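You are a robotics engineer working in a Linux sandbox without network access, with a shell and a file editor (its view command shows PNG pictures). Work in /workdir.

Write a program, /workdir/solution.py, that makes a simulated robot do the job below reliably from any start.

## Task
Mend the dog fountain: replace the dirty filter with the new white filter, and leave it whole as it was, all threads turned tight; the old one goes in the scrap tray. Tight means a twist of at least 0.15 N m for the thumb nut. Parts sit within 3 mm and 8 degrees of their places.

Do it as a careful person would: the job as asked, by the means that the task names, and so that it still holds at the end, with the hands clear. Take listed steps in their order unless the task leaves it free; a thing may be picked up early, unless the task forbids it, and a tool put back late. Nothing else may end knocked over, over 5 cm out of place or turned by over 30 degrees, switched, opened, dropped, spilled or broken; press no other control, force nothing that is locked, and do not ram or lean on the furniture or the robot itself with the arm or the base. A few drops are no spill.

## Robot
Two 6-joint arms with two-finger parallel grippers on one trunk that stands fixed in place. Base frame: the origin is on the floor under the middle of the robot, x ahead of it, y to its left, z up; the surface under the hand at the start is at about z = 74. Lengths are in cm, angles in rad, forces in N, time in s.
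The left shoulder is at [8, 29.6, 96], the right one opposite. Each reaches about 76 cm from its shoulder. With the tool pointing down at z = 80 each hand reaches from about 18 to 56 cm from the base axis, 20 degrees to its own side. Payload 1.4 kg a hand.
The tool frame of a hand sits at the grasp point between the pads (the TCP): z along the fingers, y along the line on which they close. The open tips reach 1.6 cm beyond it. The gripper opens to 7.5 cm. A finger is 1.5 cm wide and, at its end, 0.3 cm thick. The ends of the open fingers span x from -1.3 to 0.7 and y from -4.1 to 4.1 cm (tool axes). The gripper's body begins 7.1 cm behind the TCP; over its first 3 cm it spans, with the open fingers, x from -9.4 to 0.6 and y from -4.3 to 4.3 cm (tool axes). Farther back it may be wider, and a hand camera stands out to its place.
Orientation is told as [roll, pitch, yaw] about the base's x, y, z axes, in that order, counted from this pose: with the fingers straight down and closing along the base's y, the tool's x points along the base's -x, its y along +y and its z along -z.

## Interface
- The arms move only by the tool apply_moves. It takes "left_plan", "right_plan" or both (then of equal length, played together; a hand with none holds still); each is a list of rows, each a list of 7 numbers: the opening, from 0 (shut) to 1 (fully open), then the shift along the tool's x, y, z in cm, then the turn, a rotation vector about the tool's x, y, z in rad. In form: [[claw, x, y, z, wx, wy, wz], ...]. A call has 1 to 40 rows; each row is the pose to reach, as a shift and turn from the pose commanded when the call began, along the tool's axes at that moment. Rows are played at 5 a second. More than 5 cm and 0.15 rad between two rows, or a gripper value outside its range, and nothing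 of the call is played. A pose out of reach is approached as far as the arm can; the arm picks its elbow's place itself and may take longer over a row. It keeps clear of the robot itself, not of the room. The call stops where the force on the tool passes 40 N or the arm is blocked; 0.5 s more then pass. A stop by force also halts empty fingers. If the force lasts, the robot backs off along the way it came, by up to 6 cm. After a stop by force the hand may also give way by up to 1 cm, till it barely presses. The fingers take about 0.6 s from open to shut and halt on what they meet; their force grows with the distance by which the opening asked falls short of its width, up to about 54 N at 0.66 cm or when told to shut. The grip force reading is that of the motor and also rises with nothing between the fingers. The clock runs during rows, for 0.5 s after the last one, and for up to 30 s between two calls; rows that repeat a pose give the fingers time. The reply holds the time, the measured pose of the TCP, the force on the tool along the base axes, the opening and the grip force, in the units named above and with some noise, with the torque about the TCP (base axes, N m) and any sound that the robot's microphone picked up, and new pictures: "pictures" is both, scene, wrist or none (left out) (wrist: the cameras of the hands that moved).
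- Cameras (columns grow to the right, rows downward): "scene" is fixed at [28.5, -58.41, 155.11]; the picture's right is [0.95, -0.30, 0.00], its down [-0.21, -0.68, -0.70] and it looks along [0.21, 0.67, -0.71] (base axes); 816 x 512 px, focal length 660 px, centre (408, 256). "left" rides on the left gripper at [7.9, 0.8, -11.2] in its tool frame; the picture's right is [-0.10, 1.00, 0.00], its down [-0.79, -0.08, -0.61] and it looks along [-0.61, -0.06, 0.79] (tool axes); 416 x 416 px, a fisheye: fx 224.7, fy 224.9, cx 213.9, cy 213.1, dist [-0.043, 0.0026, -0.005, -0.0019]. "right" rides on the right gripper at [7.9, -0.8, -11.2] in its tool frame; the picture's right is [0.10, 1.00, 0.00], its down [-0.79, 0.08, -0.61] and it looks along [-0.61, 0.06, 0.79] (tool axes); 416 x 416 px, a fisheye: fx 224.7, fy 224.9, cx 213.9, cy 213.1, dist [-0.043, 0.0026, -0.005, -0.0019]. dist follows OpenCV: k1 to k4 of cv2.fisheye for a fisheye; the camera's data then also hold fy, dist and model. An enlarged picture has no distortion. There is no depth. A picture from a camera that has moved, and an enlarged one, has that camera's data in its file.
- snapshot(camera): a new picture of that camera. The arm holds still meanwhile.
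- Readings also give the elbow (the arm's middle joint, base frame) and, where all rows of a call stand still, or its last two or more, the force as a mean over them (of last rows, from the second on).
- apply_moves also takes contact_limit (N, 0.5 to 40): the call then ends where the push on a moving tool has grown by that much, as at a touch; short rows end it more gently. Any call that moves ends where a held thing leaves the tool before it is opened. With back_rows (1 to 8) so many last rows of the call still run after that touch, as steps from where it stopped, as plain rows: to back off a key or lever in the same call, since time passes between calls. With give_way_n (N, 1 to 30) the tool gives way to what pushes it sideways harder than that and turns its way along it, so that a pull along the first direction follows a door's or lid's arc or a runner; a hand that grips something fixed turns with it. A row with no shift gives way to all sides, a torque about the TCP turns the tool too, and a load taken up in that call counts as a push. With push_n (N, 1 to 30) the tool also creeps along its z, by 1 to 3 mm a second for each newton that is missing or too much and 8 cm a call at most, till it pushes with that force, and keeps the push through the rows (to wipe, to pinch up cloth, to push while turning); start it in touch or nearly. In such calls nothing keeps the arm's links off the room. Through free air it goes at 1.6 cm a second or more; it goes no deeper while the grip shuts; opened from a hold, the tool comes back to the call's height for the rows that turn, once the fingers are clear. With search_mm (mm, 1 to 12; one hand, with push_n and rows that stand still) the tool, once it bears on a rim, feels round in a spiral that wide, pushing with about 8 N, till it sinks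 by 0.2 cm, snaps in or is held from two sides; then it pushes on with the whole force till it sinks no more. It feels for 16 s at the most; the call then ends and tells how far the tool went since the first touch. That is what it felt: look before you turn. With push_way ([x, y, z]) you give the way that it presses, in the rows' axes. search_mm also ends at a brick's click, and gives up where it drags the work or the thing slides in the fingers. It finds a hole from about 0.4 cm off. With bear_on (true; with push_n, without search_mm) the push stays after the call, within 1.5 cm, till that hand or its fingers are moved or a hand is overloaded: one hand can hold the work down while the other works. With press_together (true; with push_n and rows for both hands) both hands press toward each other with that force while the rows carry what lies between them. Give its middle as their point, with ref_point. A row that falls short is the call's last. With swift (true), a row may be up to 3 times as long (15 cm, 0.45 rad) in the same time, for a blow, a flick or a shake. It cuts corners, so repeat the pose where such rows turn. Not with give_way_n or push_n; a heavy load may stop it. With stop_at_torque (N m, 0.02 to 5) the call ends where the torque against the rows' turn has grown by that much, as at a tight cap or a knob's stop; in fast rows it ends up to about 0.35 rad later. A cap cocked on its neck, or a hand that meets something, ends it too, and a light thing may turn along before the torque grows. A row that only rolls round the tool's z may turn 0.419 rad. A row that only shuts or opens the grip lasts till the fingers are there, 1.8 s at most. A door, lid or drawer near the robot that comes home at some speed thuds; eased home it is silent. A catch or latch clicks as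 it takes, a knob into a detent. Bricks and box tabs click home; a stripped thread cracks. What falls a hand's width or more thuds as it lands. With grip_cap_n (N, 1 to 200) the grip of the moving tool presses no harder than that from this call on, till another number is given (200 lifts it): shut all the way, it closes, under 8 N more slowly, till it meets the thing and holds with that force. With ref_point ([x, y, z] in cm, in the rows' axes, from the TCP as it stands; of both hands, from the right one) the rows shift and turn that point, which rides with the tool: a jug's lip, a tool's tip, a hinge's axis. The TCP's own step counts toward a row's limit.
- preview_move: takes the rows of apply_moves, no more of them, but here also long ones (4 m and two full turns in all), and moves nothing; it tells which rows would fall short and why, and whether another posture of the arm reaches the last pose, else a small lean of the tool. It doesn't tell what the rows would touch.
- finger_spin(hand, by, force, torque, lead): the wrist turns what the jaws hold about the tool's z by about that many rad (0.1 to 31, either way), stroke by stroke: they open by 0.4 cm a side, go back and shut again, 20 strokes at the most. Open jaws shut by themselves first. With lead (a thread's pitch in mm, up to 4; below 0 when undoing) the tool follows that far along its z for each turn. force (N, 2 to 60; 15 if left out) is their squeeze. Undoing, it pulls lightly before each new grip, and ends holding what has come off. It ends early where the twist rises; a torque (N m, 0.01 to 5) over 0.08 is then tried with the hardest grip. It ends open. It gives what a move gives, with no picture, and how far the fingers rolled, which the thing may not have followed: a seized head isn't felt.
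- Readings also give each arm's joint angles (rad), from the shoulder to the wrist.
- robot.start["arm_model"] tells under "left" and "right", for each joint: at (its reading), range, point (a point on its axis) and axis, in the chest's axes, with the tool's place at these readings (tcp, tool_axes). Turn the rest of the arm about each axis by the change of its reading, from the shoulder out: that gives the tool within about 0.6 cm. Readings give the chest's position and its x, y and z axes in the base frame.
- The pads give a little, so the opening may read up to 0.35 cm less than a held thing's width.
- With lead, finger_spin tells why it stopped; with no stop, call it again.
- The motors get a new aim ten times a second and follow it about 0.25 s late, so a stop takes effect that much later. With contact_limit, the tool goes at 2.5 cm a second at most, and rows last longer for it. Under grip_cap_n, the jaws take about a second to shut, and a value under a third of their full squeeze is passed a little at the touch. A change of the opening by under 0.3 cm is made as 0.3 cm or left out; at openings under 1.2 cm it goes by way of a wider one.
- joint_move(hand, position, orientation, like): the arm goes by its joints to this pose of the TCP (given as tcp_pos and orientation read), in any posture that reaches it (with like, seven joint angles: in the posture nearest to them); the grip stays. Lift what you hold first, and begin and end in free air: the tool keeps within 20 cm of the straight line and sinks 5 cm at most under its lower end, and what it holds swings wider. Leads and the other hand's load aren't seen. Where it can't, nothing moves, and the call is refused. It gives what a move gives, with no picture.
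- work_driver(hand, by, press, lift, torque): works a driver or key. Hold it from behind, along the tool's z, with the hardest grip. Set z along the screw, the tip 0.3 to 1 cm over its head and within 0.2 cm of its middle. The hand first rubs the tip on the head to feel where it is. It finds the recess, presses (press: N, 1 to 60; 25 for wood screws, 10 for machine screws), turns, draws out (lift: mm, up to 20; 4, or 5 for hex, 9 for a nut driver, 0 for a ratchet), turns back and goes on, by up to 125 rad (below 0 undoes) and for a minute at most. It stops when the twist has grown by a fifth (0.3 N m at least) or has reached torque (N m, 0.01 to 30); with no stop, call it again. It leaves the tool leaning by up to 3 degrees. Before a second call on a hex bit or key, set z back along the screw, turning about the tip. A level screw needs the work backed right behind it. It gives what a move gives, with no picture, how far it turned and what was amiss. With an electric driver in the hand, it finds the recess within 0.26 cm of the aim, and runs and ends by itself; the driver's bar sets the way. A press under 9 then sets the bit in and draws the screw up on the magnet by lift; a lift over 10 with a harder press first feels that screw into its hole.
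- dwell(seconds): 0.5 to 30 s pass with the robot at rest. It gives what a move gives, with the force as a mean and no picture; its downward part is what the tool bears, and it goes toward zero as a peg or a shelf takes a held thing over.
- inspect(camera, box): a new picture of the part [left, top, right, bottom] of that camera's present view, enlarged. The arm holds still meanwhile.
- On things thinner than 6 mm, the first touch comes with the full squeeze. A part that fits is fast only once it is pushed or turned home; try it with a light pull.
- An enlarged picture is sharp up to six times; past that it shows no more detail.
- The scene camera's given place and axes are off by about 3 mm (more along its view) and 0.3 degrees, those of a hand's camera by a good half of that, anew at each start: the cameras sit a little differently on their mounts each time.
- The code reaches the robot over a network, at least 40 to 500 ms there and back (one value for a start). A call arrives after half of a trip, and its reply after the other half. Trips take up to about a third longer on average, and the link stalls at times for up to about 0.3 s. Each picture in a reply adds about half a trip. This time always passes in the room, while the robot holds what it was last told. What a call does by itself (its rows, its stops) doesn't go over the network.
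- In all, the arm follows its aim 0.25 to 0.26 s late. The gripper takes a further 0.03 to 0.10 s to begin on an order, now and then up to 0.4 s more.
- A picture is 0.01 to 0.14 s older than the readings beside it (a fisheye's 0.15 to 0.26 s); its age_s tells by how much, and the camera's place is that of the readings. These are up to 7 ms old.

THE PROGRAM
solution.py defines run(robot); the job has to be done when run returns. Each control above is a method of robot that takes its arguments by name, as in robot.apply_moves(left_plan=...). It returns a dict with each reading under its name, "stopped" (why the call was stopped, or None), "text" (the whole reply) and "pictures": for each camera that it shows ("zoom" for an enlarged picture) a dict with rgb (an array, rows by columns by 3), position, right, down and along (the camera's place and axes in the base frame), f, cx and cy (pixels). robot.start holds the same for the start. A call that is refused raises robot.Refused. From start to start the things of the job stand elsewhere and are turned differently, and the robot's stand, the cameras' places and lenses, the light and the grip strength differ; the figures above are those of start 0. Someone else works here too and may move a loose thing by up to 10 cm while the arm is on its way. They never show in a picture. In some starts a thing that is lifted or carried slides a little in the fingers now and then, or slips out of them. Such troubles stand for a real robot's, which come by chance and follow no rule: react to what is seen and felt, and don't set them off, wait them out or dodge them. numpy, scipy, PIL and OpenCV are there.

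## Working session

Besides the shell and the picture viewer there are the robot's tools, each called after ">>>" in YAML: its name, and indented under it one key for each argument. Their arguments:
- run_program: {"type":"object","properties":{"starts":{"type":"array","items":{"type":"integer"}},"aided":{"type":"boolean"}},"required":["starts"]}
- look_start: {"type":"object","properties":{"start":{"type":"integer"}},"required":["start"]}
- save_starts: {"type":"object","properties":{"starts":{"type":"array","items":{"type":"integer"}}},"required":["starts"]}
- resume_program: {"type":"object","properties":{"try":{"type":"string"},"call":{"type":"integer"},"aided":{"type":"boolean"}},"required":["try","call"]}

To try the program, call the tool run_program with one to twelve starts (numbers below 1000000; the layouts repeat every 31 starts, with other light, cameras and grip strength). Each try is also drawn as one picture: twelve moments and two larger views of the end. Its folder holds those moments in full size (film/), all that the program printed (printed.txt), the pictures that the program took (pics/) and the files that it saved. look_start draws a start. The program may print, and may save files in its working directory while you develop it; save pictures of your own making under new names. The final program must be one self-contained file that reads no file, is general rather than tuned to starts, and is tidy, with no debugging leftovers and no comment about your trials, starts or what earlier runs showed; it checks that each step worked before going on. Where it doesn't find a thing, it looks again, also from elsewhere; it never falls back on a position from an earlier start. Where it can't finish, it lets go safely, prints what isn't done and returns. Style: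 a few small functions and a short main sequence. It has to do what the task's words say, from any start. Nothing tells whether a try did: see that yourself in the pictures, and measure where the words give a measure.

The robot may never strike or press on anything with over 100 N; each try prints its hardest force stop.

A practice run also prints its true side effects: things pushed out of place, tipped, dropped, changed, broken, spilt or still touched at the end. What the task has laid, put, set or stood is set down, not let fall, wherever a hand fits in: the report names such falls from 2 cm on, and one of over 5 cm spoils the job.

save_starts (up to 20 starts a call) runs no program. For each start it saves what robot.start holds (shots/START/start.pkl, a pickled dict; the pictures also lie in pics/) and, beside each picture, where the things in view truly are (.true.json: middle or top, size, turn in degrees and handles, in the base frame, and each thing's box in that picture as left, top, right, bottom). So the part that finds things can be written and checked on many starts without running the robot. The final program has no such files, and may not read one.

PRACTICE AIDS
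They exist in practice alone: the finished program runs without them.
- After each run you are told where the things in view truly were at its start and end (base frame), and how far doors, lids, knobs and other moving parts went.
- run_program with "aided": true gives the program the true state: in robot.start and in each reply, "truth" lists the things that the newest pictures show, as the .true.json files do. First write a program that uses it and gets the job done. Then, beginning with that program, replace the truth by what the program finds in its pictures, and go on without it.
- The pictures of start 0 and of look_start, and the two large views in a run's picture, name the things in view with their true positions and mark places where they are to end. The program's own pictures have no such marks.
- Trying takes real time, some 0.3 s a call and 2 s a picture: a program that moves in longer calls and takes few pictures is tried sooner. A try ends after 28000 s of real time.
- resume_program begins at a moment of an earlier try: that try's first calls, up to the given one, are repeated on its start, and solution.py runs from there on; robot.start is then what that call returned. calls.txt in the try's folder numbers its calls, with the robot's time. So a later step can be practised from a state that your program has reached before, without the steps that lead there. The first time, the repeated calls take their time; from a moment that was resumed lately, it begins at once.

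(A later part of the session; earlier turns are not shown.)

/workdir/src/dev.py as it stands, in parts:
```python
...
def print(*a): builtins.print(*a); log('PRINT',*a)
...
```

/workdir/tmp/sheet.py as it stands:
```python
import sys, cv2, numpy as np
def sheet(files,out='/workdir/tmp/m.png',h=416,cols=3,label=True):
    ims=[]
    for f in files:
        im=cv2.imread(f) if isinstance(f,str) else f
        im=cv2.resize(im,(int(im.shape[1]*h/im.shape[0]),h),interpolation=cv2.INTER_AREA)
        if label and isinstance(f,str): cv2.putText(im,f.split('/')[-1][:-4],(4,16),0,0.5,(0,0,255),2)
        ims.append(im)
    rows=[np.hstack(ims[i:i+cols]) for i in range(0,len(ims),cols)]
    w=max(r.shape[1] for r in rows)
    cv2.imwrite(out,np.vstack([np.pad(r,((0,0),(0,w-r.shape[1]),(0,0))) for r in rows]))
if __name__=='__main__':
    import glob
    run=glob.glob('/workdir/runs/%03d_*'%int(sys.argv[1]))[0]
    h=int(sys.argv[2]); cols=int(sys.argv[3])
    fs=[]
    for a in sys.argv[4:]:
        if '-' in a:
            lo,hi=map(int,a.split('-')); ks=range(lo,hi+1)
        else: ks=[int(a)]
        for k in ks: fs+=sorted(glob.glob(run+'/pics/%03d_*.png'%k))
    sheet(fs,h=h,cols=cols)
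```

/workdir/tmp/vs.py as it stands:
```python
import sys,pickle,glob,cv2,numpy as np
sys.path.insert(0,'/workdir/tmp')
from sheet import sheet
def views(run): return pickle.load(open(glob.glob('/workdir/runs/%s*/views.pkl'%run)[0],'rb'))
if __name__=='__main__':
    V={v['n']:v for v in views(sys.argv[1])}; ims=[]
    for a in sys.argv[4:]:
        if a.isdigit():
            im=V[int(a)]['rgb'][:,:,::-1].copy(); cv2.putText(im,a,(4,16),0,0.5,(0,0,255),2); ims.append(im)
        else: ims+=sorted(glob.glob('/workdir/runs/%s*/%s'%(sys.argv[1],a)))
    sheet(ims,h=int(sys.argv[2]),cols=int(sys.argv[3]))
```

```bash
cd /workdir && cat runs/016_start0/log.txt | cut -c1-150 | sed -e 's/go\///' | awk 'NR>8' | head -190
```

```text
  #10 t10 l move [57.02 18.04 90.51] [ -0.  -25.3 -13. ] F [ 3.8 -1.1  1.4] Tz 0.09 w 7.5  
  #11 t11 l set_claw [57.05 17.97 90.62] [  0.  -25.4 -13. ] F [-0.1 -0.7  0.4] Tz 0.01 w 6.19  
  #12 t12 l move [57.16 17.96 91.23] [  0.  -25.5 -13. ] F [-8.9  2.4 -2. ] Tz 0.07 w 6.19  
cam side [-0.69  0.73 -0.  ]
  #13 t16 r move [44.37  6.26 92.07] [ 54.6  -0.1 -46.1] F [-0.5 -0.9  2.5] Tz 0.06 w 7.5  
  #15 t18 r move [48.83 10.35 89.15] [ 55.1  -0.2 -46.1] F [-3.7 -3.2  0.5] Tz 0.04 w 7.5  
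mount True [-0.28  0.05  0.13]
Pose(foot=array([56.94, 18.11, 80.37]), axis=array([ 0.02, -0.  ,  1.  ]))
tray Pose(foot=array([56.94, 18.11, 80.37]), axis=array([ 0.02, -0.  ,  1.  ])) [57.11 18.09 74.  ] [-0.87 -0.68  0.  ] 0.49549433146576405
  #18 t20 r set_claw [48.83 10.4  89.54] [ 55.7  -1.2 -46.1] F [-3.3 -3.4 -0.1] Tz 0.04 w 0.0  
  #19 t22 r move [53.08 14.43 84.55] [ 55.7  -0.2 -46.3] F [-5.7 -5.1  2.1] Tz 0.03 w 0.0  
  #20 t23 r move [53.04 14.4  84.28] [ 55.4  -0.2 -46.4] F [-4.3 -4.7  1.9] Tz 0.11 w 0.0  
  #21 t24 r lower [53.06 14.29 83.9 ] [ 55.   -0.2 -46.4] F [-5.3 -3.7  1.9] Tz 0.09 w 0.0  
  #22 t25 r lower [53.01 14.24 83.49] [ 54.8  -0.1 -46.4] F [-5.5 -4.3  2.5] Tz 0.03 w 0.0  
  #23 t26 r lower [52.92 14.24 83.03] [ 54.4  -0.1 -46.4] F [-4.6 -4.1  2.2] Tz 0.02 w 0.0  
  #24 t27 r lower [53.15 14.29 82.94] [ 54.6  -0.1 -46.5] F [-5.9 -4.4  2.7] Tz 0.04 w 0.0  
  #25 t28 r lower [53.23 14.44 82.92] [ 55.2  -0.1 -46.4] F [-5.7 -5.4  3.7] Tz -0.03 w 0.0  
  #26 t29 r lower [53.33 14.51 82.93] [ 55.7   0.  -46.5] F [ 0.1 -0.5  3.6] Tz 0.01 w 0.0  
  #27 t30 r lower [53.38 14.45 82.88] [ 56.3  -0.1 -46.5] F [-1.1 -1.   4.7] Tz -0.06 w 0.0  
  #28 t31 r lower [53.35 14.5  82.83] [ 56.8  -0.1 -46.5] F [-2.1 -1.3  6.7] Tz -0.04 w 0.0  
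  #29 t32 r lower [53.31 14.5  82.79] [ 57.4   0.  -46.5] F [-2.7 -3.3  7.5] Tz -0.04 w 0.0  
  #30 t33 r lower [53.28 14.52 82.76] [ 57.9   0.  -46.5] F [-2.6 -2.1  7. ] Tz -0.02 w 0.0  
  #31 t34 r lower [53.32 14.46 82.7 ] [ 58.5   0.1 -46.5] F [-2.4 -3.2  8. ] Tz -0.02 w 0.0  
  #32 t35 r lower [53.25 14.61 82.67] [ 58.9   0.3 -46.2] F [-4.6 -5.2  8.7] Tz -0.06 w 0.0  
  #33 t36 r lower [53.26 14.59 82.65] [ 59.7   0.3 -46.2] F [-5.7 -5.8 10.4] Tz -0.07 w 0.0  
  #34 t37 r lower [53.29 14.63 82.61] [ 60.1   0.6 -46. ] F [-4.8 -6.6 11.6] Tz -0.08 w 0.0  
Pose(foot=array([57.03, 18.06, 80.92]), axis=array([ 0., -0.,  1.])) tub [56.4, 17.9] z74.0 y-123 t0
  #36 t39 l move [56.92 18.15 88.73] [  0.1 -24.7 -13. ] F [0.8 0.  2.7] Tz 0.05 w 6.19  
  #37 t40 l move [56.99 18.14 88.65] [  0.1 -24.9 -13. ] F [-1.9  0.   0.7] Tz 0.05 w 6.19  
  #38 t41 l lower [57.09 18.12 88.44] [  0.1 -24.9 -13. ] F [-1.5 -0.1  2.3] Tz 0.03 w 6.19  
  #39 t42 l lower [56.95 18.06 87.99] [  0.1 -24.7 -13.1] F [ 1.3 -0.6  1.3] Tz 0.07 w 6.19  
  #40 t43 l lower [57.01 18.06 87.75] [  0.1 -24.9 -13.1] F [-1.2 -0.7  2. ] Tz 0.03 w 6.19  
  #41 t44 l lower [57.04 18.08 87.61] [  0.1 -24.9 -13.1] F [-0.2 -0.2  2.1] Tz 0.0 w 6.19  
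  #43 t46 l set_claw [57.04 18.02 87.58] [  0.1 -24.9 -13.2] F [-5.8  1.4  3.8] Tz 0.05 w 4.39  
tub [56.4, 17.9] z74.0 y-123 t0 | spout [56.4, 17.9] z84.5 y-123 t0
  #45 t47 l go [57.07 18.02 87.63] [  0.1 -24.7 -13.2] F [-9.9  2.  -3.1] Tz 0.0 w 4.39  
  #46 t48 l go [57.08 18.03 87.7 ] [  0.1 -24.7 -13.3] F [-9.8  1.3 -6.1] Tz 0.04 w 4.39  
  #47 t49 l go [57.1  18.   87.98] [  0.1 -24.7 -13.3] F [-4.  -0.3 -2.5] Tz 0.03 w 4.39  ['heard: pop']
tub [56.4, 18.0] z74.0 y-123 t0 | tray [56.5, 18.0] z81.0 y-123 t0 | spout [56.5, 17.9] z84.8 y-123 t0
  #49 t50 l move [57.25 18.09 91.21] [  0.1 -24.9 -13.3] F [ 0.5  0.7 -2.1] Tz 0.04 w 4.39  
  #50 t52 r go [51.18 12.78 87.59] [ 55.4   0.4 -46.7] F [ 3.9  2.3 -2.6] Tz 0.02 w 0.0  
  #51 t57 r move [ 30.11 -14.77  98.05] [  0.5 -25.3  31.7] F [3.5 1.1 0.5] Tz -0.02 w 0.0  
tub [56.4, 18.0] z74.0 y-123 t0 | tray [56.4, 17.9] z81.0 y-123 t0 | spout [56.5, 18.0] z88.0 y-123 t0
  #54 t61 l put/move [47.17 33.8  91.33] [  0.2 -24.2   5.4] F [ 4.8 -0.6  0.9] Tz 0.02 w 4.39  
  #55 t63 l put/move [47.18 33.79 78.13] [  0.2 -24.6   5.4] F [ 0.1 -0.6  1.8] Tz -0.03 w 4.39  
  #56 t64 l put/lower [47.28 33.74 77.88] [  0.2 -24.7   5.2] F [ 0.  -0.5  3.1] Tz 0.0 w 4.39  
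  #57 t65 l put/lower [47.3  33.68 77.47] [  0.2 -24.6   5.1] F [-2.8  0.4  2.3] Tz 0.02 w 4.39  
  #58 t66 l put/lower [47.3  33.68 77.24] [  0.2 -24.6   5.1] F [0.  0.9 3.1] Tz 0.02 w 4.39  
  #59 t67 l put/lower [47.31 33.65 77.  ] [  0.2 -24.5   5.1] F [-0.9  0.4  4.8] Tz 0.01 w 4.39  
  #60 t68 l put/lower [47.31 33.68 76.92] [  0.2 -24.5   5.1] F [-6.2  0.3 11.3] Tz 0.0 w 4.39  
  #61 t70 l put/set_claw [47.39 33.64 76.62] [  0.2 -24.7   5.1] F [-1.5  0.5  2.7] Tz -0.01 w 5.98  
  #62 t71 l put [47.42 33.76 80.43] [  0.2 -25.1   5.2] F [ 1.2  0.4 -2.2] Tz 0.03 w 5.98  
  #65 t74 l put/move [47.42 33.81 91.26] [  0.2 -25.    5.3] F [ 1.1 -0.1 -2.4] Tz 0.05 w 5.98  
spout [46.8, 33.9] z74.0 y-104 t0 [47.34 33.66 74.  ]
  #66 t77 l move [57.19 18.08 90.18] [ -0.2 -25.4 -13. ] F [-9.   2.5 -1.9] Tz 0.01 w 5.98  
Pose(foot=array([56.94, 17.89, 80.91]), axis=array([ 0., -0.,  1.])) tray [56.4, 17.9] z81.0 y-123 t0
  #69 t78 l set_claw [57.23 18.09 90.18] [ -0.2 -25.4 -13. ] F [-8.3  2.6 -2. ] Tz 0.02 w 4.59  
  #70 t80 l move [56.75 18.06 86.08] [ -0.2 -24.6 -13.2] F [1.4 0.2 2.1] Tz 0.02 w 4.59  
  #71 t81 l move [56.82 17.96 85.89] [ -0.2 -24.6 -13.2] F [-8.3  0.9 -0.8] Tz -0.03 w 4.59  
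  #72 t82 l lower [56.92 17.91 85.7 ] [ -0.2 -24.7 -13.2] F [-3.6  1.   1.6] Tz -0.02 w 4.59  
  #73 t83 l lower [57.03 17.89 85.48] [ -0.2 -24.8 -13.2] F [-0.4  0.6  2.5] Tz 0.01 w 4.59  
  #74 t84 l lower [57.03 17.92 85.28] [ -0.2 -24.8 -13.2] F [0.  0.7 1.4] Tz -0.03 w 4.59  
  #75 t85 l lower [57.01 17.9  84.96] [ -0.2 -24.9 -13.2] F [0.3 0.8 2.3] Tz 0.03 w 4.59  
  #76 t86 l lower [56.86 17.9  84.51] [ -0.2 -24.7 -13.3] F [-1.3  0.9  1.6] Tz 0.05 w 4.59  
  #77 t87 l lower [56.9  17.87 84.22] [ -0.2 -24.7 -13.3] F [-3.2  1.   0.9] Tz 0.01 w 4.59  
  #78 t88 l lower [56.94 17.88 84.06] [ -0.2 -24.7 -13.3] F [-2.5  0.6  2.1] Tz 0.03 w 4.59  
  #80 t89 l set_claw [57.05 17.9  84.  ] [ -0.1 -24.9 -13.2] F [-8.7  2.3 -0.3] Tz 0.06 w 3.1  
Pose(foot=array([57.  , 17.89, 80.93]), axis=array([ 0., -0.,  1.])) tray [56.5, 17.9] z81.0 y-123 t0 | tub [56.4, 18.0] z74.0 y-123 t0
  #82 t93 l go [57.02 17.93 90.09] [ -0.1 -24.2 -13.1] F [-1.1  0.7 -3.6] Tz 0.04 w 3.04  
Pose(foot=array([56.84, 17.93, 87.03]), axis=array([0.01, 0.  , 1.  ])) tray [56.3, 18.0] z86.7 y-126 t1 | tub [56.4, 18.0] z74.0 y-123 t0
  #84 t97 l put/move [55.47 42.1  90.77] [  0.3 -24.9  13.8] F [-9.6 -2.6 -4. ] Tz 0.03 w 3.04  
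  #85 t99 l put/move [55.4  41.94 78.3 ] [ -0.1 -24.7  13.7] F [-1.3 -1.3 -0.6] Tz 0.02 w 3.04  
  #86 t100 l put/lower [55.59 42.03 78.1 ] [ -0.1 -25.   13.7] F [-4.1 -1.1  2.9] Tz -0.02 w 3.04  
  #87 t101 l put/lower [55.7  42.05 77.97] [ -0.1 -25.4  13.8] F [-2.   0.   3.9] Tz 0.07 w 3.04  
  #88 t102 l put/lower [55.73 42.09 77.75] [ -0.1 -25.8  13.8] F [-1.9 -0.3  4.5] Tz 0.02 w 3.04  
  #89 t103 l put/lower [55.81 42.03 77.52] [ -0.1 -26.1  13.7] F [-1.  -0.1  5.5] Tz 0.01 w 3.04  
  #90 t104 l put/set_claw [55.63 41.97 77.2 ] [ -0.1 -25.6  13.7] F [-3.5 -0.8  1.9] Tz -0.01 w 4.63  
  #91 t106 l put [55.68 42.02 80.84] [ -0.1 -25.   13.7] F [ 0.8 -0.1 -2.4] Tz 0.04 w 4.63  
  #94 t108 l put/move [55.62 42.04 90.49] [ -0.1 -25.   13.8] F [ 0.1 -0.4 -2.9] Tz 0.01 w 4.63  
tray [55.0, 42.2] z74.0 y-100 t0 [55.51 41.98 74.  ]
  #95 t112 l move [57.07 18.08 91.06] [ -0.3 -25.4 -13.5] F [4.1 0.2 1.5] Tz 0.03 w 4.63  
tub Pose(foot=array([57.13, 17.95, 73.56]), axis=array([ 0.01, -0.  ,  1.  ])) 0.7814207650273224 tub [56.4, 18.0] z74.0 y-123 t0
  #98 t113 l set_claw [57.22 18.02 91.18] [ -0.3 -25.5 -13.5] F [-9.5  0.9 -2.1] Tz 0.01 w 4.33  
  #99 t115 l move [57.03 18.07 84.32] [ -0.3 -24.7 -13.5] F [-0.4  0.9  2.5] Tz -0.01 w 4.33  
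  #100 t116 l move [57.07 18.01 84.04] [ -0.3 -24.6 -13.6] F [-4.5  1.3  0.6] Tz 0.0 w 4.33  
  #102 t117 l lower [57.16 17.96 83.92] [ -0.3 -24.7 -13.6] F [-0.5  0.5  2. ] Tz -0.04 w 4.33  
  #103 t118 l lower [57.11 17.95 83.71] [ -0.3 -24.7 -13.6] F [-0.5 -0.4  2.6] Tz 0.01 w 4.33  
  #104 t119 l lower [57.13 17.91 83.6 ] [ -0.3 -24.8 -13.6] F [-1.4  0.8  2.1] Tz 0.01 w 4.33  
  #105 t120 l lower [57.13 17.93 83.36] [ -0.3 -24.8 -13.6] F [-0.6 -0.1  1.9] Tz 0.02 w 4.33  
  #106 t122 l lower [57.16 17.94 83.16] [ -0.3 -24.8 -13.6] F [0.4 0.2 2.1] Tz 0.02 w 4.33  
  #107 t122 l lower [57.16 17.93 82.97] [ -0.3 -24.8 -13.6] F [-0.6 -0.9  1.4] Tz 0.01 w 4.33  
  #108 t124 l lower [57.18 17.94 82.76] [ -0.3 -24.8 -13.6] F [-0.3 -0.4  1.8] Tz 0.01 w 4.33  
  #109 t124 l lower [57.08 17.95 82.43] [ -0.3 -24.7 -13.6] F [0.4 0.1 2.6] Tz 0.01 w 4.33  
  #110 t126 l lower [57.06 17.95 82.33] [ -0.3 -24.7 -13.6] F [-0.3 -0.3  3. ] Tz -0.02 w 4.33  
  #111 t127 l lower [57.04 17.99 82.  ] [ -0.3 -24.5 -13.6] F [-5.1  1.2  1. ] Tz 0.03 w 4.33  
  #112 t128 l lower [57.12 17.92 81.9 ] [ -0.3 -24.6 -13.6] F [-3.4  1.4  2. ] Tz 0.01 w 4.33  
  #113 t129 l lower [57.09 17.95 81.74] [ -0.3 -24.5 -13.6] F [-2.7  0.   4. ] Tz 0.03 w 4.33  
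  #114 t130 l lower [57.12 18.   81.68] [ -0.3 -24.5 -13.5] F [-1.2  0.8  5.4] Tz -0.03 w 4.33  
  #115 t131 l lower [57.1  17.98 81.63] [ -0.3 -24.5 -13.6] F [ 1.3 -0.3  9.3] Tz 0.01 w 4.33  
Z 81.93394045846809
  #116 t132 l move [57.13 17.96 81.85] [ -0.3 -24.7 -13.6] F [1.3 0.4 1.5] Tz 0.01 w 4.33  
tub Pose(foot=array([57.09, 17.88, 73.75]), axis=array([-0., -0.,  1.])) 0.6010928961748634 tub [56.4, 18.0] z74.0 y-123 t0 | nut [56.4, 18.0] z80.6 y
  #119 t134 l swing [57.82 17.46 82.28] [  0.1 -26.9 -53.1] F [-8.1 -0.9  0.2] Tz 0.02 w 4.33  
tub Pose(foot=array([56.58, 17.94, 73.67]), axis=array([ 0.01, -0.01,  1.  ])) 0.58 tub [56.4, 18.0] z74.0 y-123 t0 | nut [56.4, 18.0] z80.6 y-123 t0
  #121 t135 l move [57.04 17.79 81.91] [  0.3 -26.1 -53.5] F [ 7.5 -1.4  1. ] Tz 0.11 w 4.33  
  #122 t136 l move [56.87 17.82 81.9 ] [  0.4 -26.2 -53.7] F [ 8.4 -0.9  1.3] Tz 0.02 w 4.33  
  #123 t137 l move [56.71 17.86 81.92] [  0.3 -26.1 -53.5] F [ 8.1 -1.2  0.8] Tz 0.07 w 4.33  
  #124 t138 l move [56.59 17.9  81.91] [  0.2 -26.1 -53.5] F [ 8.3 -0.9  1.3] Tz 0.05 w 4.33  
  #125 t139 l set_claw [56.58 17.94 81.92] [  0.3 -25.9 -53.4] F [1.9 0.5 0.1] Tz 0.01 w 3.18  
  #126 t140 l swing [56.42 18.04 81.88] [  0.3 -25.8 -43.6] F [ 6.  -0.9  0.4] Tz -0.09 w 3.18  
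tub [56.2, 18.2] z74.0 y-121 t0 | nut [56.2, 18.2] z80.6 y-113 t0
  #128 t142 l swing [56.47 18.09 81.88] [  0.1 -25.7 -32. ] F [ 8.6 -1.6  0.6] Tz -0.08 w 3.18  
tub [56.2, 18.2] z74.0 y-121 t0 | nut [56.2, 18.2] z80.6 y-101 t0
  #130 t143 l swing [56.5  18.13 81.89] [  0.3 -25.7 -20.4] F [ 9.8 -2.2  0.4] Tz -0.1 w 3.18  
tub [56.2, 18.2] z74.0 y-121 t0 | nut [56.2, 18.2] z80.6 y-90 t0
  #132 t145 l swing [56.5  18.15 81.9 ] [  0.3 -25.7  -8.7] F [ 6.3 -0.7  0. ] Tz -0.05 w 3.18  
tub [56.1, 18.2] z74.0 y-120 t0 | nut [56.1, 18.2] z80.6 y-78 t0
  #134 t146 l swing [56.41 18.19 81.93] [  0.  -25.6   3. ] F [-0.8  1.2 -0.4] Tz -0.1 w 3.18  
tub [56.0, 18.1] z74.0 y-120 t0 | nut [56.0, 18.1] z80.7 y-67 t0
  #136 t148 l swing [56.41 18.18 82.02] [  0.  -25.8  14.4] F [-7.7  2.9  0. ] Tz -0.07 w 3.18  
tub [55.9, 18.0] z74.0 y-119 t0 | nut [55.9, 18.0] z80.7 y-55 t0
  #138 t149 l swing [56.45 18.23 82.06] [ -0.3 -25.6  26. ] F [-8.8  2.8 -1.2] Tz -0.06 w 3.18  
tub [56.0, 18.0] z74.0 y-119 t1 | nut [56.0, 18.0] z80.7 y-44 t1
  #140 t150 l set_claw [56.34 18.18 82.13] [ -0.2 -25.6  26.2] F [-3.2  0.7  0.4] Tz -0.04 w 4.38  
  #141 t153 l swing [56.4  18.19 82.18] [  0.5 -25.4 -53. ] F [-8.7  0.8  0.1] Tz 0.0 w 4.38  
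tub Pose(foot=array([56.05, 17.77, 73.66]), axis=array([ 0.01, -0.01,  1.  ])) 0.54 tub [55.9, 17.9] z74.0 y-119 t0 | nut [55.9, 17.9] z80.6 y-45 t0
  #143 t154 l move [56.16 17.99 82.07] [  0.3 -25.1 -53.5] F [ 0.9 -0.6  1.5] Tz 0.05 w 4.38  
  #144 t155 l move [56.14 17.83 82.07] [  0.3 -25.1 -53.6] F [-4.7  1.   1.3] Tz 0.02 w 4.38  
  #145 t156 l move [55.9  17.69 81.9 ] [  0.1 -24.9 -53.6] F [ 2.8 -0.3  1.2] Tz -0.03 w 4.38  
  #146 t158 l move [55.88 17.71 81.88] [  0.1 -24.9 -53.6] F [3.  0.  0.4] Tz 0.0 w 4.38  
  #147 t158 l move [56.04 17.79 81.97] [  0.2 -25.  -53.6] F [-7.1  1.3  0.4] Tz 0.01 w 4.38  
  #148 t160 l set_claw [56.08 17.77 81.98] [  0.2 -25.  -53.6] F [-9.6  1.  -0.4] Tz -0.01 w 3.36  
  #149 t163 l swing [56.2  17.9  82.06] [  0.2 -25.2  25.7] F [-7.3  3.1  0.7] Tz -0.04 w 3.34  
  #150 t164 l set_claw [56.19 17.79 82.06] [  0.  -25.1  26.2] F [-2.7  1.5  1. ] Tz -0.03 w 4.35  
  #151 t167 l swing [56.44 17.64 82.09] [  0.6 -25.4 -53.1] F [-6.   1.4  1. ] Tz 0.04 w 4.35  
tub Pose(foot=array([55.89, 17.58, 73.68]), axis=array([ 0.01, -0.01,  1.  ])) 0.59 tub [55.7, 17.7] z74.0 y-117 t0 | nut [55.7, 17.7] z80.7 y33 t0
  #153 t168 l move [56.08 17.63 81.94] [  0.3 -25.  -53.3] F [ 8.7 -1.   0.1] Tz 0.06 w 4.35  
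  #154 t169 l move [55.98 17.57 81.95] [  0.2 -25.  -53.2] F [ 7.9 -1.7 -0.2] Tz 0.03 w 4.35  
  #155 t170 l set_claw [55.95 17.57 81.95] [  0.  -25.  -53.3] F [ 5.  -0.8 -0.4] Tz 0.08 w 3.4  
  #156 t173 l swing [56.03 17.55 82.08] [ -0.2 -25.2  25.8] F [-7.8  2.8 -0.4] Tz -0.06 w 3.4  
  #157 t174 l set_claw [55.9  17.58 82.04] [ -0.2 -25.1  26.3] F [-5.6  1.5 -1. ] Tz -0.01 w 4.41  
  #158 t177 l swing [56.04 17.52 82.3 ] [  0.2 -25.5 -53. ] F [-8.   1.1 -0.5] Tz 0.02 w 4.41  
tub Pose(foot=array([55.55, 17.13, 73.66]), axis=array([ 0.01, -0.01,  1.  ])) 0.57 tub [55.4, 17.1] z74.0 y-111 t0 | nut [55.4, 17.1] z80.7 y109 t0
  #160 t178 l move [55.65 17.33 82.06] [ -0.1 -24.9 -53.5] F [ 2.6 -0.6  0.6] Tz 0.01 w 4.41  
  #161 t179 l move [55.57 17.23 82.04] [ -0.1 -24.9 -53.6] F [ 4.1 -0.9  0.4] Tz -0.02 w 4.41  
  #162 t180 l set_claw [55.44 17.13 82.03] [ -0.5 -24.8 -53.3] F [ 3.1 -0.3  0.8] Tz -0.04 w 3.29  
  #163 t183 l swing [55.57 17.3  82.07] [  0.2 -25.1  25.6] F [-8.1  3.6  0. ] Tz -0.06 w 3.27  
  #164 t184 l set_claw [55.54 17.13 82.08] [  0.  -25.2  26.1] F [-5.2  2.1 -0.2] Tz -0.02 w 4.37  
  #165 t187 l swing [55.75 17.11 82.23] [  0.8 -25.1 -53.1] F [-7.8  1.2  1.2] Tz 0.07 w 4.37  
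tub Pose(foot=array([55.53, 16.89, 73.76]), axis=array([0.01, 0.  , 1.  ])) 0.59 tub [55.3, 17.1] z74.0 y-110 t0 | nut [55.3, 17.1] z80.8 y-173 t0
  #167 t188 l move [55.75 17.05 82.29] [  0.8 -25.1 -53.5] F [-8.3  0.5  0.9] Tz 0.04 w 4.37  
  #168 t189 l move [55.71 17.   82.29] [  0.8 -25.1 -53.5] F [-0.4  0.4  1.3] Tz 0.07 w 4.37  
  #169 t190 l move [55.52 16.89 82.17] [  0.6 -25.  -53.6] F [1.2 0.6 1.3] Tz 0.01 w 4.37  
  #170 t192 l set_claw [55.49 16.94 82.12] [  0.5 -25.  -53.4] F [0.1 1.8 2.4] Tz -0.03 w 3.25  
  #171 t194 l swing [55.36 17.06 82.17] [  0.4 -25.3  25.7] F [-8.4  3.9  0.6] Tz -0.06 w 3.25  
  #172 t196 l set_claw [55.51 17.01 82.16] [  0.1 -25.4  26.1] F [-7.7  3.7  0.6] Tz -0.03 w 4.46  
  #173 t198 l swing [55.71 16.81 82.11] [  0.6 -25.5 -52.9] F [-8.1  1.1  0.6] Tz 0.01 w 4.46  
tub Pose(foot=array([54.96, 16.72, 73.69]), axis=array([ 0.01, -0.  ,  1.  ])) 0.57 tub [54.8, 16.8] z74.0 y-106 t0 | nut [54.8, 16.8] z80.8 y-95 t0
  #175 t200 l move [55.17 16.8  81.94] [  0.2 -25.  -53.3] F [ 8.2 -2.   0.2] Tz 0.01 w 4.46  
  #176 t201 l move [55.11 16.73 81.99] [  0.2 -25.  -53.4] F [ 7.9 -0.5 -1.6] Tz 0.04 w 4.46  
  #177 t202 l move [55.04 16.76 82.03] [  0.1 -25.  -53.4] F [ 8.  -1.5 -1.8] Tz 0.05 w 4.46  
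  #178 t203 l set_claw [55.   16.68 82.04] [  0.1 -25.  -53.4] F [ 7.9 -1.5  0.2] Tz -0.02 w 3.4  
  #179 t206 l swing [54.84 16.55 82.16] [ -0.3 -24.2  25.8] F [-7.3  3.3  1. ] Tz -0.1 w 3.4  
  #180 t207 l set_claw [54.65 16.67 82.06] [  0.1 -24.3  26.3] F [ 5.4 -1.  -0.9] Tz -0.06 w 4.39  
  #181 t210 l swing [55.02 16.37 82.51] [  0.1 -25.9 -52.8] F [-7.   0.3  0.3] Tz 0.04 w 4.39  
tub Pose(foot=array([54.47, 16.1 , 73.68]), axis=array([ 0.01, -0.01,  1.  ])) 0.6 tub [54.2, 16.1] z74.0 y-93 t0 | nut [54.2, 16.1] z80.8 y-20 t0
  #183 t211 l move [54.39 16.16 82.17] [ -0.3 -25.  -53.5] F [ 2.6 -0.4 -0.2] Tz -0.02 w 4.39  
  #184 t212 l set_claw [54.35 16.13 82.16] [ -0.5 -24.9 -53.4] F [-7.5  1.4 -0.4] Tz -0.03 w 3.36  
  #185 t215 l swing [54.5  16.28 82.25] [ -0. -25.  26.] F [-6.7  5.4  0.7] Tz -0.05 w 3.36  
  #186 t216 l set_claw [54.67 16.16 82.32] [ -0.2 -25.1  26.3] F [-6.6  3.8 -0.2] Tz -0.04 w 4.37  
  #187 t219 l swing [54.84 16.14 82.36] [  0.6 -25.2 -53. ] F [-7.6  1.3  0.6] Tz 0.02 w 4.37  
tub Pose(foot=array([54.28, 15.86, 73.74]), axis=array([0.01, 0.  , 1.  ])) 0.58 tub [54.1, 16.1] z74.0 y-92 t0 | nut [54.1, 16.1] z80.9 y60 t0
  #189 t220 l move [54.65 15.98 82.35] [  0.4 -25.1 -53.5] F [0.4 0.6 0.9] Tz -0.01 w 4.37  
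  #190 t221 l move [54.1  16.   81.96] [ -0.2 -24.5 -53.4] F [ 6.  -1.6 -0.6] Tz 0.02 w 4.37  
  #191 t222 l move [54.18 15.93 82.03] [ -0.1 -24.5 -53.4] F [-2.5  0.2 -1.9] Tz -0.01 w 4.37  
  #192 t223 l move [54.46 15.83 82.26] [  0.2 -24.9 -53.6] F [-2.7  1.2 -1.4] Tz 0.02 w 4.37  
  #193 t224 l move [54.32 15.91 82.19] [  0.1 -24.7 -53.5] F [ 6.4 -0.2 -0.6] Tz 0.01 w 4.37  
  #194 t226 l set_claw [54.32 15.83 82.21] [  0.2 -24.7 -53.6] F [0.8 0.9 0.1] Tz 0.01 w 3.21  
  #195 t228 l swing [54.32 15.81 82.31] [  0.1 -25.1  25.5] F [-5.8  2.9  0.1] Tz -0.05 w 3.21  
  #196 t229 l set_claw [54.29 15.71 82.35] [ -0.2 -25.1  26.3] F [-0.6  0.7 -0.7] Tz -0.03 w 4.41  
  #197 t232 l swing [54.47 15.54 82.64] [  0.1 -25.6 -53. ] F [-7.7  0.6  0.2] Tz 0.05 w 4.41  
tub Pose(foot=array([53.97, 15.24, 73.72]), axis=array([ 0.01, -0.  ,  1.  ])) 0.59 tub [53.7, 15.3] z74.0 y-84 t0 | nut [53.7, 15.3] z80.9 y138 t0
  #199 t234 l move [54.09 15.23 82.48] [  0.  -25.2 -53.8] F [0.4 0.8 1.6] Tz -0.02 w 4.41  
  #200 t234 l move [53.95 15.28 82.36] [ -0.2 -25.  -53.7] F [1.9 0.1 1.3] Tz 0.0 w 4.41  
  #201 t236 l set_claw [53.9  15.23 82.35] [ -0.4 -25.  -53.6] F [-8.3  1.6  1.2] Tz -0.03 w 3.31  
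  #202 t238 l swing [54.14 15.47 82.45] [  0.1 -25.4  26. ] F [-7.7  4.6  1.6] Tz -0.07 w 3.3  
  #203 t240 l set_claw [54.26 15.39 82.36] [ -0.  -25.4  26.5] F [-7.1  3.8  0.3] Tz -0.02 w 4.39  
  #204 t243 l swing [54.21 15.31 82.28] [  0.8 -25.2 -53.1] F [-7.7  2.1 -0.1] Tz 0.04 w 4.39  
tub Pose(foot=array([53.84, 15.08, 73.69]), axis=array([ 0.01, -0.01,  1.  ])) 0.58 tub [53.7, 15.2] z74.0 y-83 t0 | nut [53.7, 15.2] z81.0 y-141 t0
  #206 t244 l move [54.21 15.2  82.46] [  0.8 -25.2 -53.5] F [-4.   0.6 -0.6] Tz 0.03 w 4.39  
```

View /workdir/runs/016_start0/film.png

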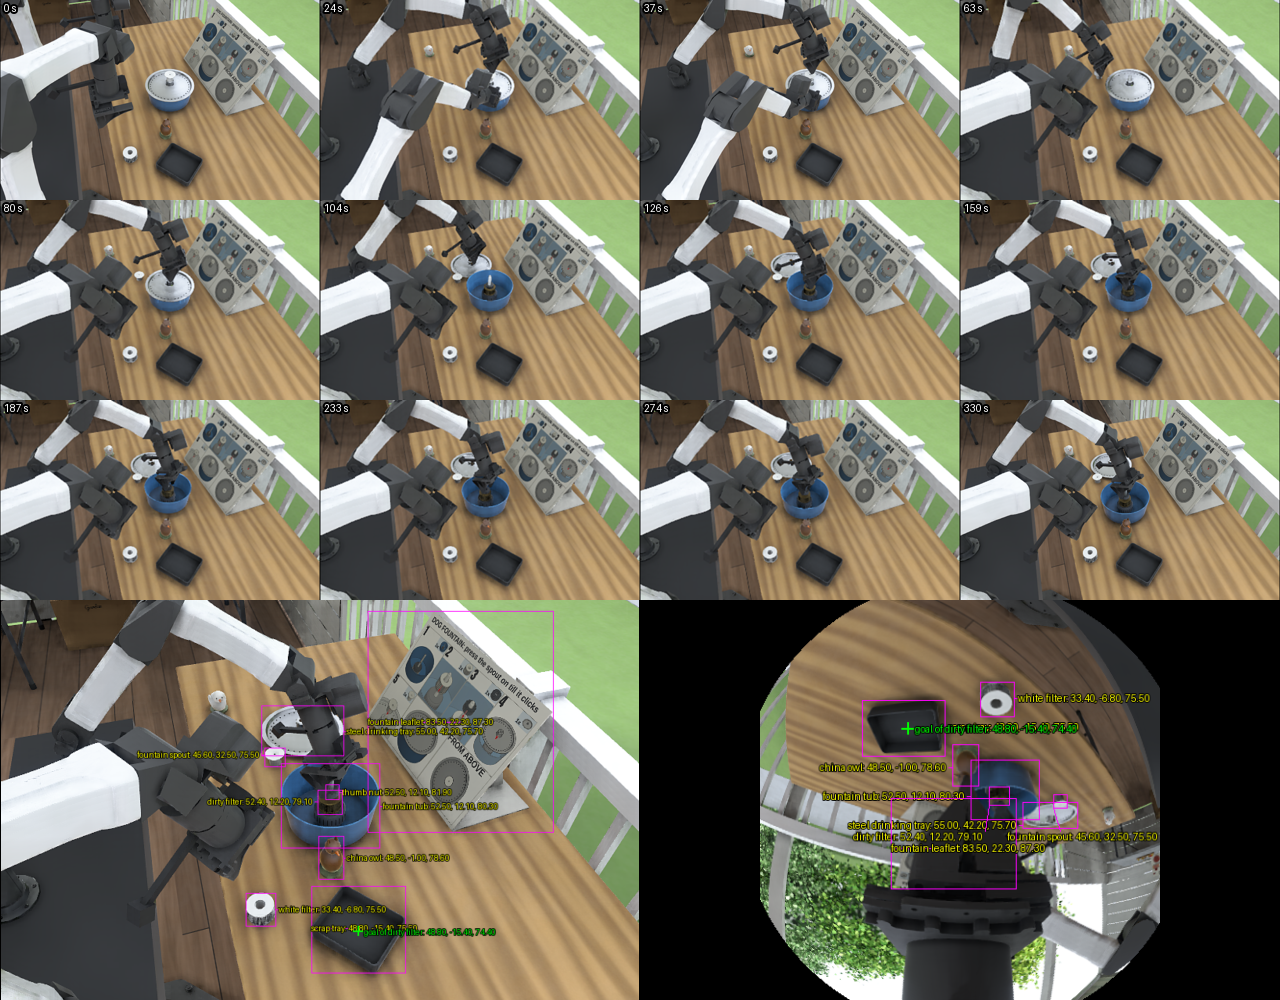

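```bash
cd /workdir && grep "^tub Pose" runs/016_start0/log.txt | sed -e 's/.*\]))//' | tail -18; grep swing runs/016_start0/log.txt | tail -18 | cut -c1-130; python3 tmp/vs.py 016 400 4 101 117 120 139 269 96 97 81 2>&1 | tail -1; python3 -c "
import sys; sys.path.insert(0,'tmp')
from vs import views
print([v['n'] for v in views('016')])"
```

```text
 0.7814207650273224 tub [56.4, 18.0] z74.0 y-123 t0
 0.6010928961748634 tub [56.4, 18.0] z74.0 y-123 t0 | nut [56.4, 18.0] z80.6 y-123 t0
 0.58 tub [56.4, 18.0] z74.0 y-123 t0 | nut [56.4, 18.0] z80.6 y-123 t0
 0.54 tub [55.9, 17.9] z74.0 y-119 t0 | nut [55.9, 17.9] z80.6 y-45 t0
 0.59 tub [55.7, 17.7] z74.0 y-117 t0 | nut [55.7, 17.7] z80.7 y33 t0
 0.57 tub [55.4, 17.1] z74.0 y-111 t0 | nut [55.4, 17.1] z80.7 y109 t0
 0.59 tub [55.3, 17.1] z74.0 y-110 t0 | nut [55.3, 17.1] z80.8 y-173 t0
 0.57 tub [54.8, 16.8] z74.0 y-106 t0 | nut [54.8, 16.8] z80.8 y-95 t0
 0.6 tub [54.2, 16.1] z74.0 y-93 t0 | nut [54.2, 16.1] z80.8 y-20 t0
 0.58 tub [54.1, 16.1] z74.0 y-92 t0 | nut [54.1, 16.1] z80.9 y60 t0
 0.59 tub [53.7, 15.3] z74.0 y-84 t0 | nut [53.7, 15.3] z80.9 y138 t0
 0.58 tub [53.7, 15.2] z74.0 y-83 t0 | nut [53.7, 15.2] z81.0 y-141 t0
 0.56 tub [53.3, 14.7] z74.0 y-79 t0 | nut [53.3, 14.7] z81.0 y-65 t0
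 0.58 tub [53.2, 14.6] z74.0 y-77 t0 | nut [53.2, 14.6] z81.0 y15 t0
 0.6 tub [52.8, 13.9] z74.0 y-73 t0 | nut [52.8, 13.9] z81.1 y93 t0
 0.61 tub [52.3, 13.4] z74.0 y-68 t0 | nut [52.3, 13.4] z81.1 y172 t0
 0.36 tub [52.2, 12.4] z74.0 y-61 t0 | nut [52.2, 12.4] z81.2 y-127 t0
 0.35 tub [52.4, 12.1] z74.0 y-56 t0 | nut [52.4, 12.1] z81.2 y-59 t0
  #195 t228 l go/swing [54.32 15.81 82.31] [  0.1 -25.1  25.5] F [-5.8  2.9  0.1] Tz -0.05 w 3.21  
  #197 t232 l go/swing [54.47 15.54 82.64] [  0.1 -25.6 -53. ] F [-7.7  0.6  0.2] Tz 0.05 w 4.41  
  #202 t238 l go/swing [54.14 15.47 82.45] [  0.1 -25.4  26. ] F [-7.7  4.6  1.6] Tz -0.07 w 3.3  
  #204 t243 l go/swing [54.21 15.31 82.28] [  0.8 -25.2 -53.1] F [-7.7  2.1 -0.1] Tz 0.04 w 4.39  
  #212 t252 l go/swing [53.94 15.04 82.46] [  0.2 -25.5  25.4] F [-7.1  3.3 -0.7] Tz -0.1 w 3.4  
  #214 t256 l go/swing [53.99 15.01 82.61] [  0.4 -25.4 -52.7] F [-7.7  2.1  0.7] Tz 0.09 w 4.41  
  #221 t264 l go/swing [53.61 14.85 82.42] [  0.5 -25.1  26. ] F [-8.2  5.6  0.9] Tz -0.05 w 3.36  
  #223 t268 l go/swing [53.78 14.61 82.43] [  0.8 -25.4 -53. ] F [-4.   1.5  0.3] Tz 0.05 w 4.37  
  #230 t277 l go/swing [53.37 14.45 82.46] [  0.2 -25.4  25.5] F [-6.3  3.4 -0.6] Tz -0.09 w 3.21  
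  #232 t281 l go/swing [53.46 14.25 82.67] [  0.5 -25.3 -53. ] F [-7.6  0.5 -0.6] Tz 0.09 w 4.41  
  #242 t293 l go/swing [52.76 13.73 82.51] [  0.  -24.6  25.9] F [-7.2  4.4  0.7] Tz -0.08 w 3.31  
  #244 t296 l go/swing [53.13 13.6  82.64] [ -0.2 -25.8 -52.6] F [-6.6  0.7  0. ] Tz 0.07 w 4.41  
  #249 t303 l go/swing [52.84 13.14 82.47] [ -0.7 -24.9  25.7] F [-5.7  2.1 -0.2] Tz -0.11 w 3.4  
  #251 t307 l go/swing [52.77 13.15 82.65] [  0.2 -25.6 -53. ] F [-7.1  0.1  1.2] Tz 0.06 w 4.41  
  #257 t314 l go/swing [52.54 12.5  82.51] [ -0.9 -25.2  25.5] F [-5.7  2.1 -0.4] Tz -0.09 w 3.21  
  #259 t318 l go/swing [52.53 12.93 82.56] [  0.7 -25.1 -53. ] F [-6.3  1.7 -0.1] Tz 0.07 w 4.41  
  #265 t326 l go/swing [52.43 12.39 82.58] [ -0.2 -25.1  25.4] F [-6.4  2.5  0.6] Tz -0.06 w 3.42  
  #267 t330 l go/swing [52.49 12.64 82.64] [  0.5 -25.3 -52.9] F [-6.7  2.1  0.1] Tz 0.07 w 4.42  
KeyError: 269
[2, 4, 5, 8, 14, 16, 17, 35, 42, 44, 48, 52, 53, 63, 64, 67, 68, 79, 81, 83, 92, 93, 96, 97, 101, 117, 118, 120, 127, 129, 131, 133, 135, 137, 139, 142, 152, 159, 166, 174, 182, 188, 198, 205, 215, 224, 233, 245, 252, 260, 268]
```

```bash
cd /workdir && python3 tmp/vs.py 016 390 4 44 53 64 63 96 97 101 118 83 92 35 17
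```

```text
(no output)
```

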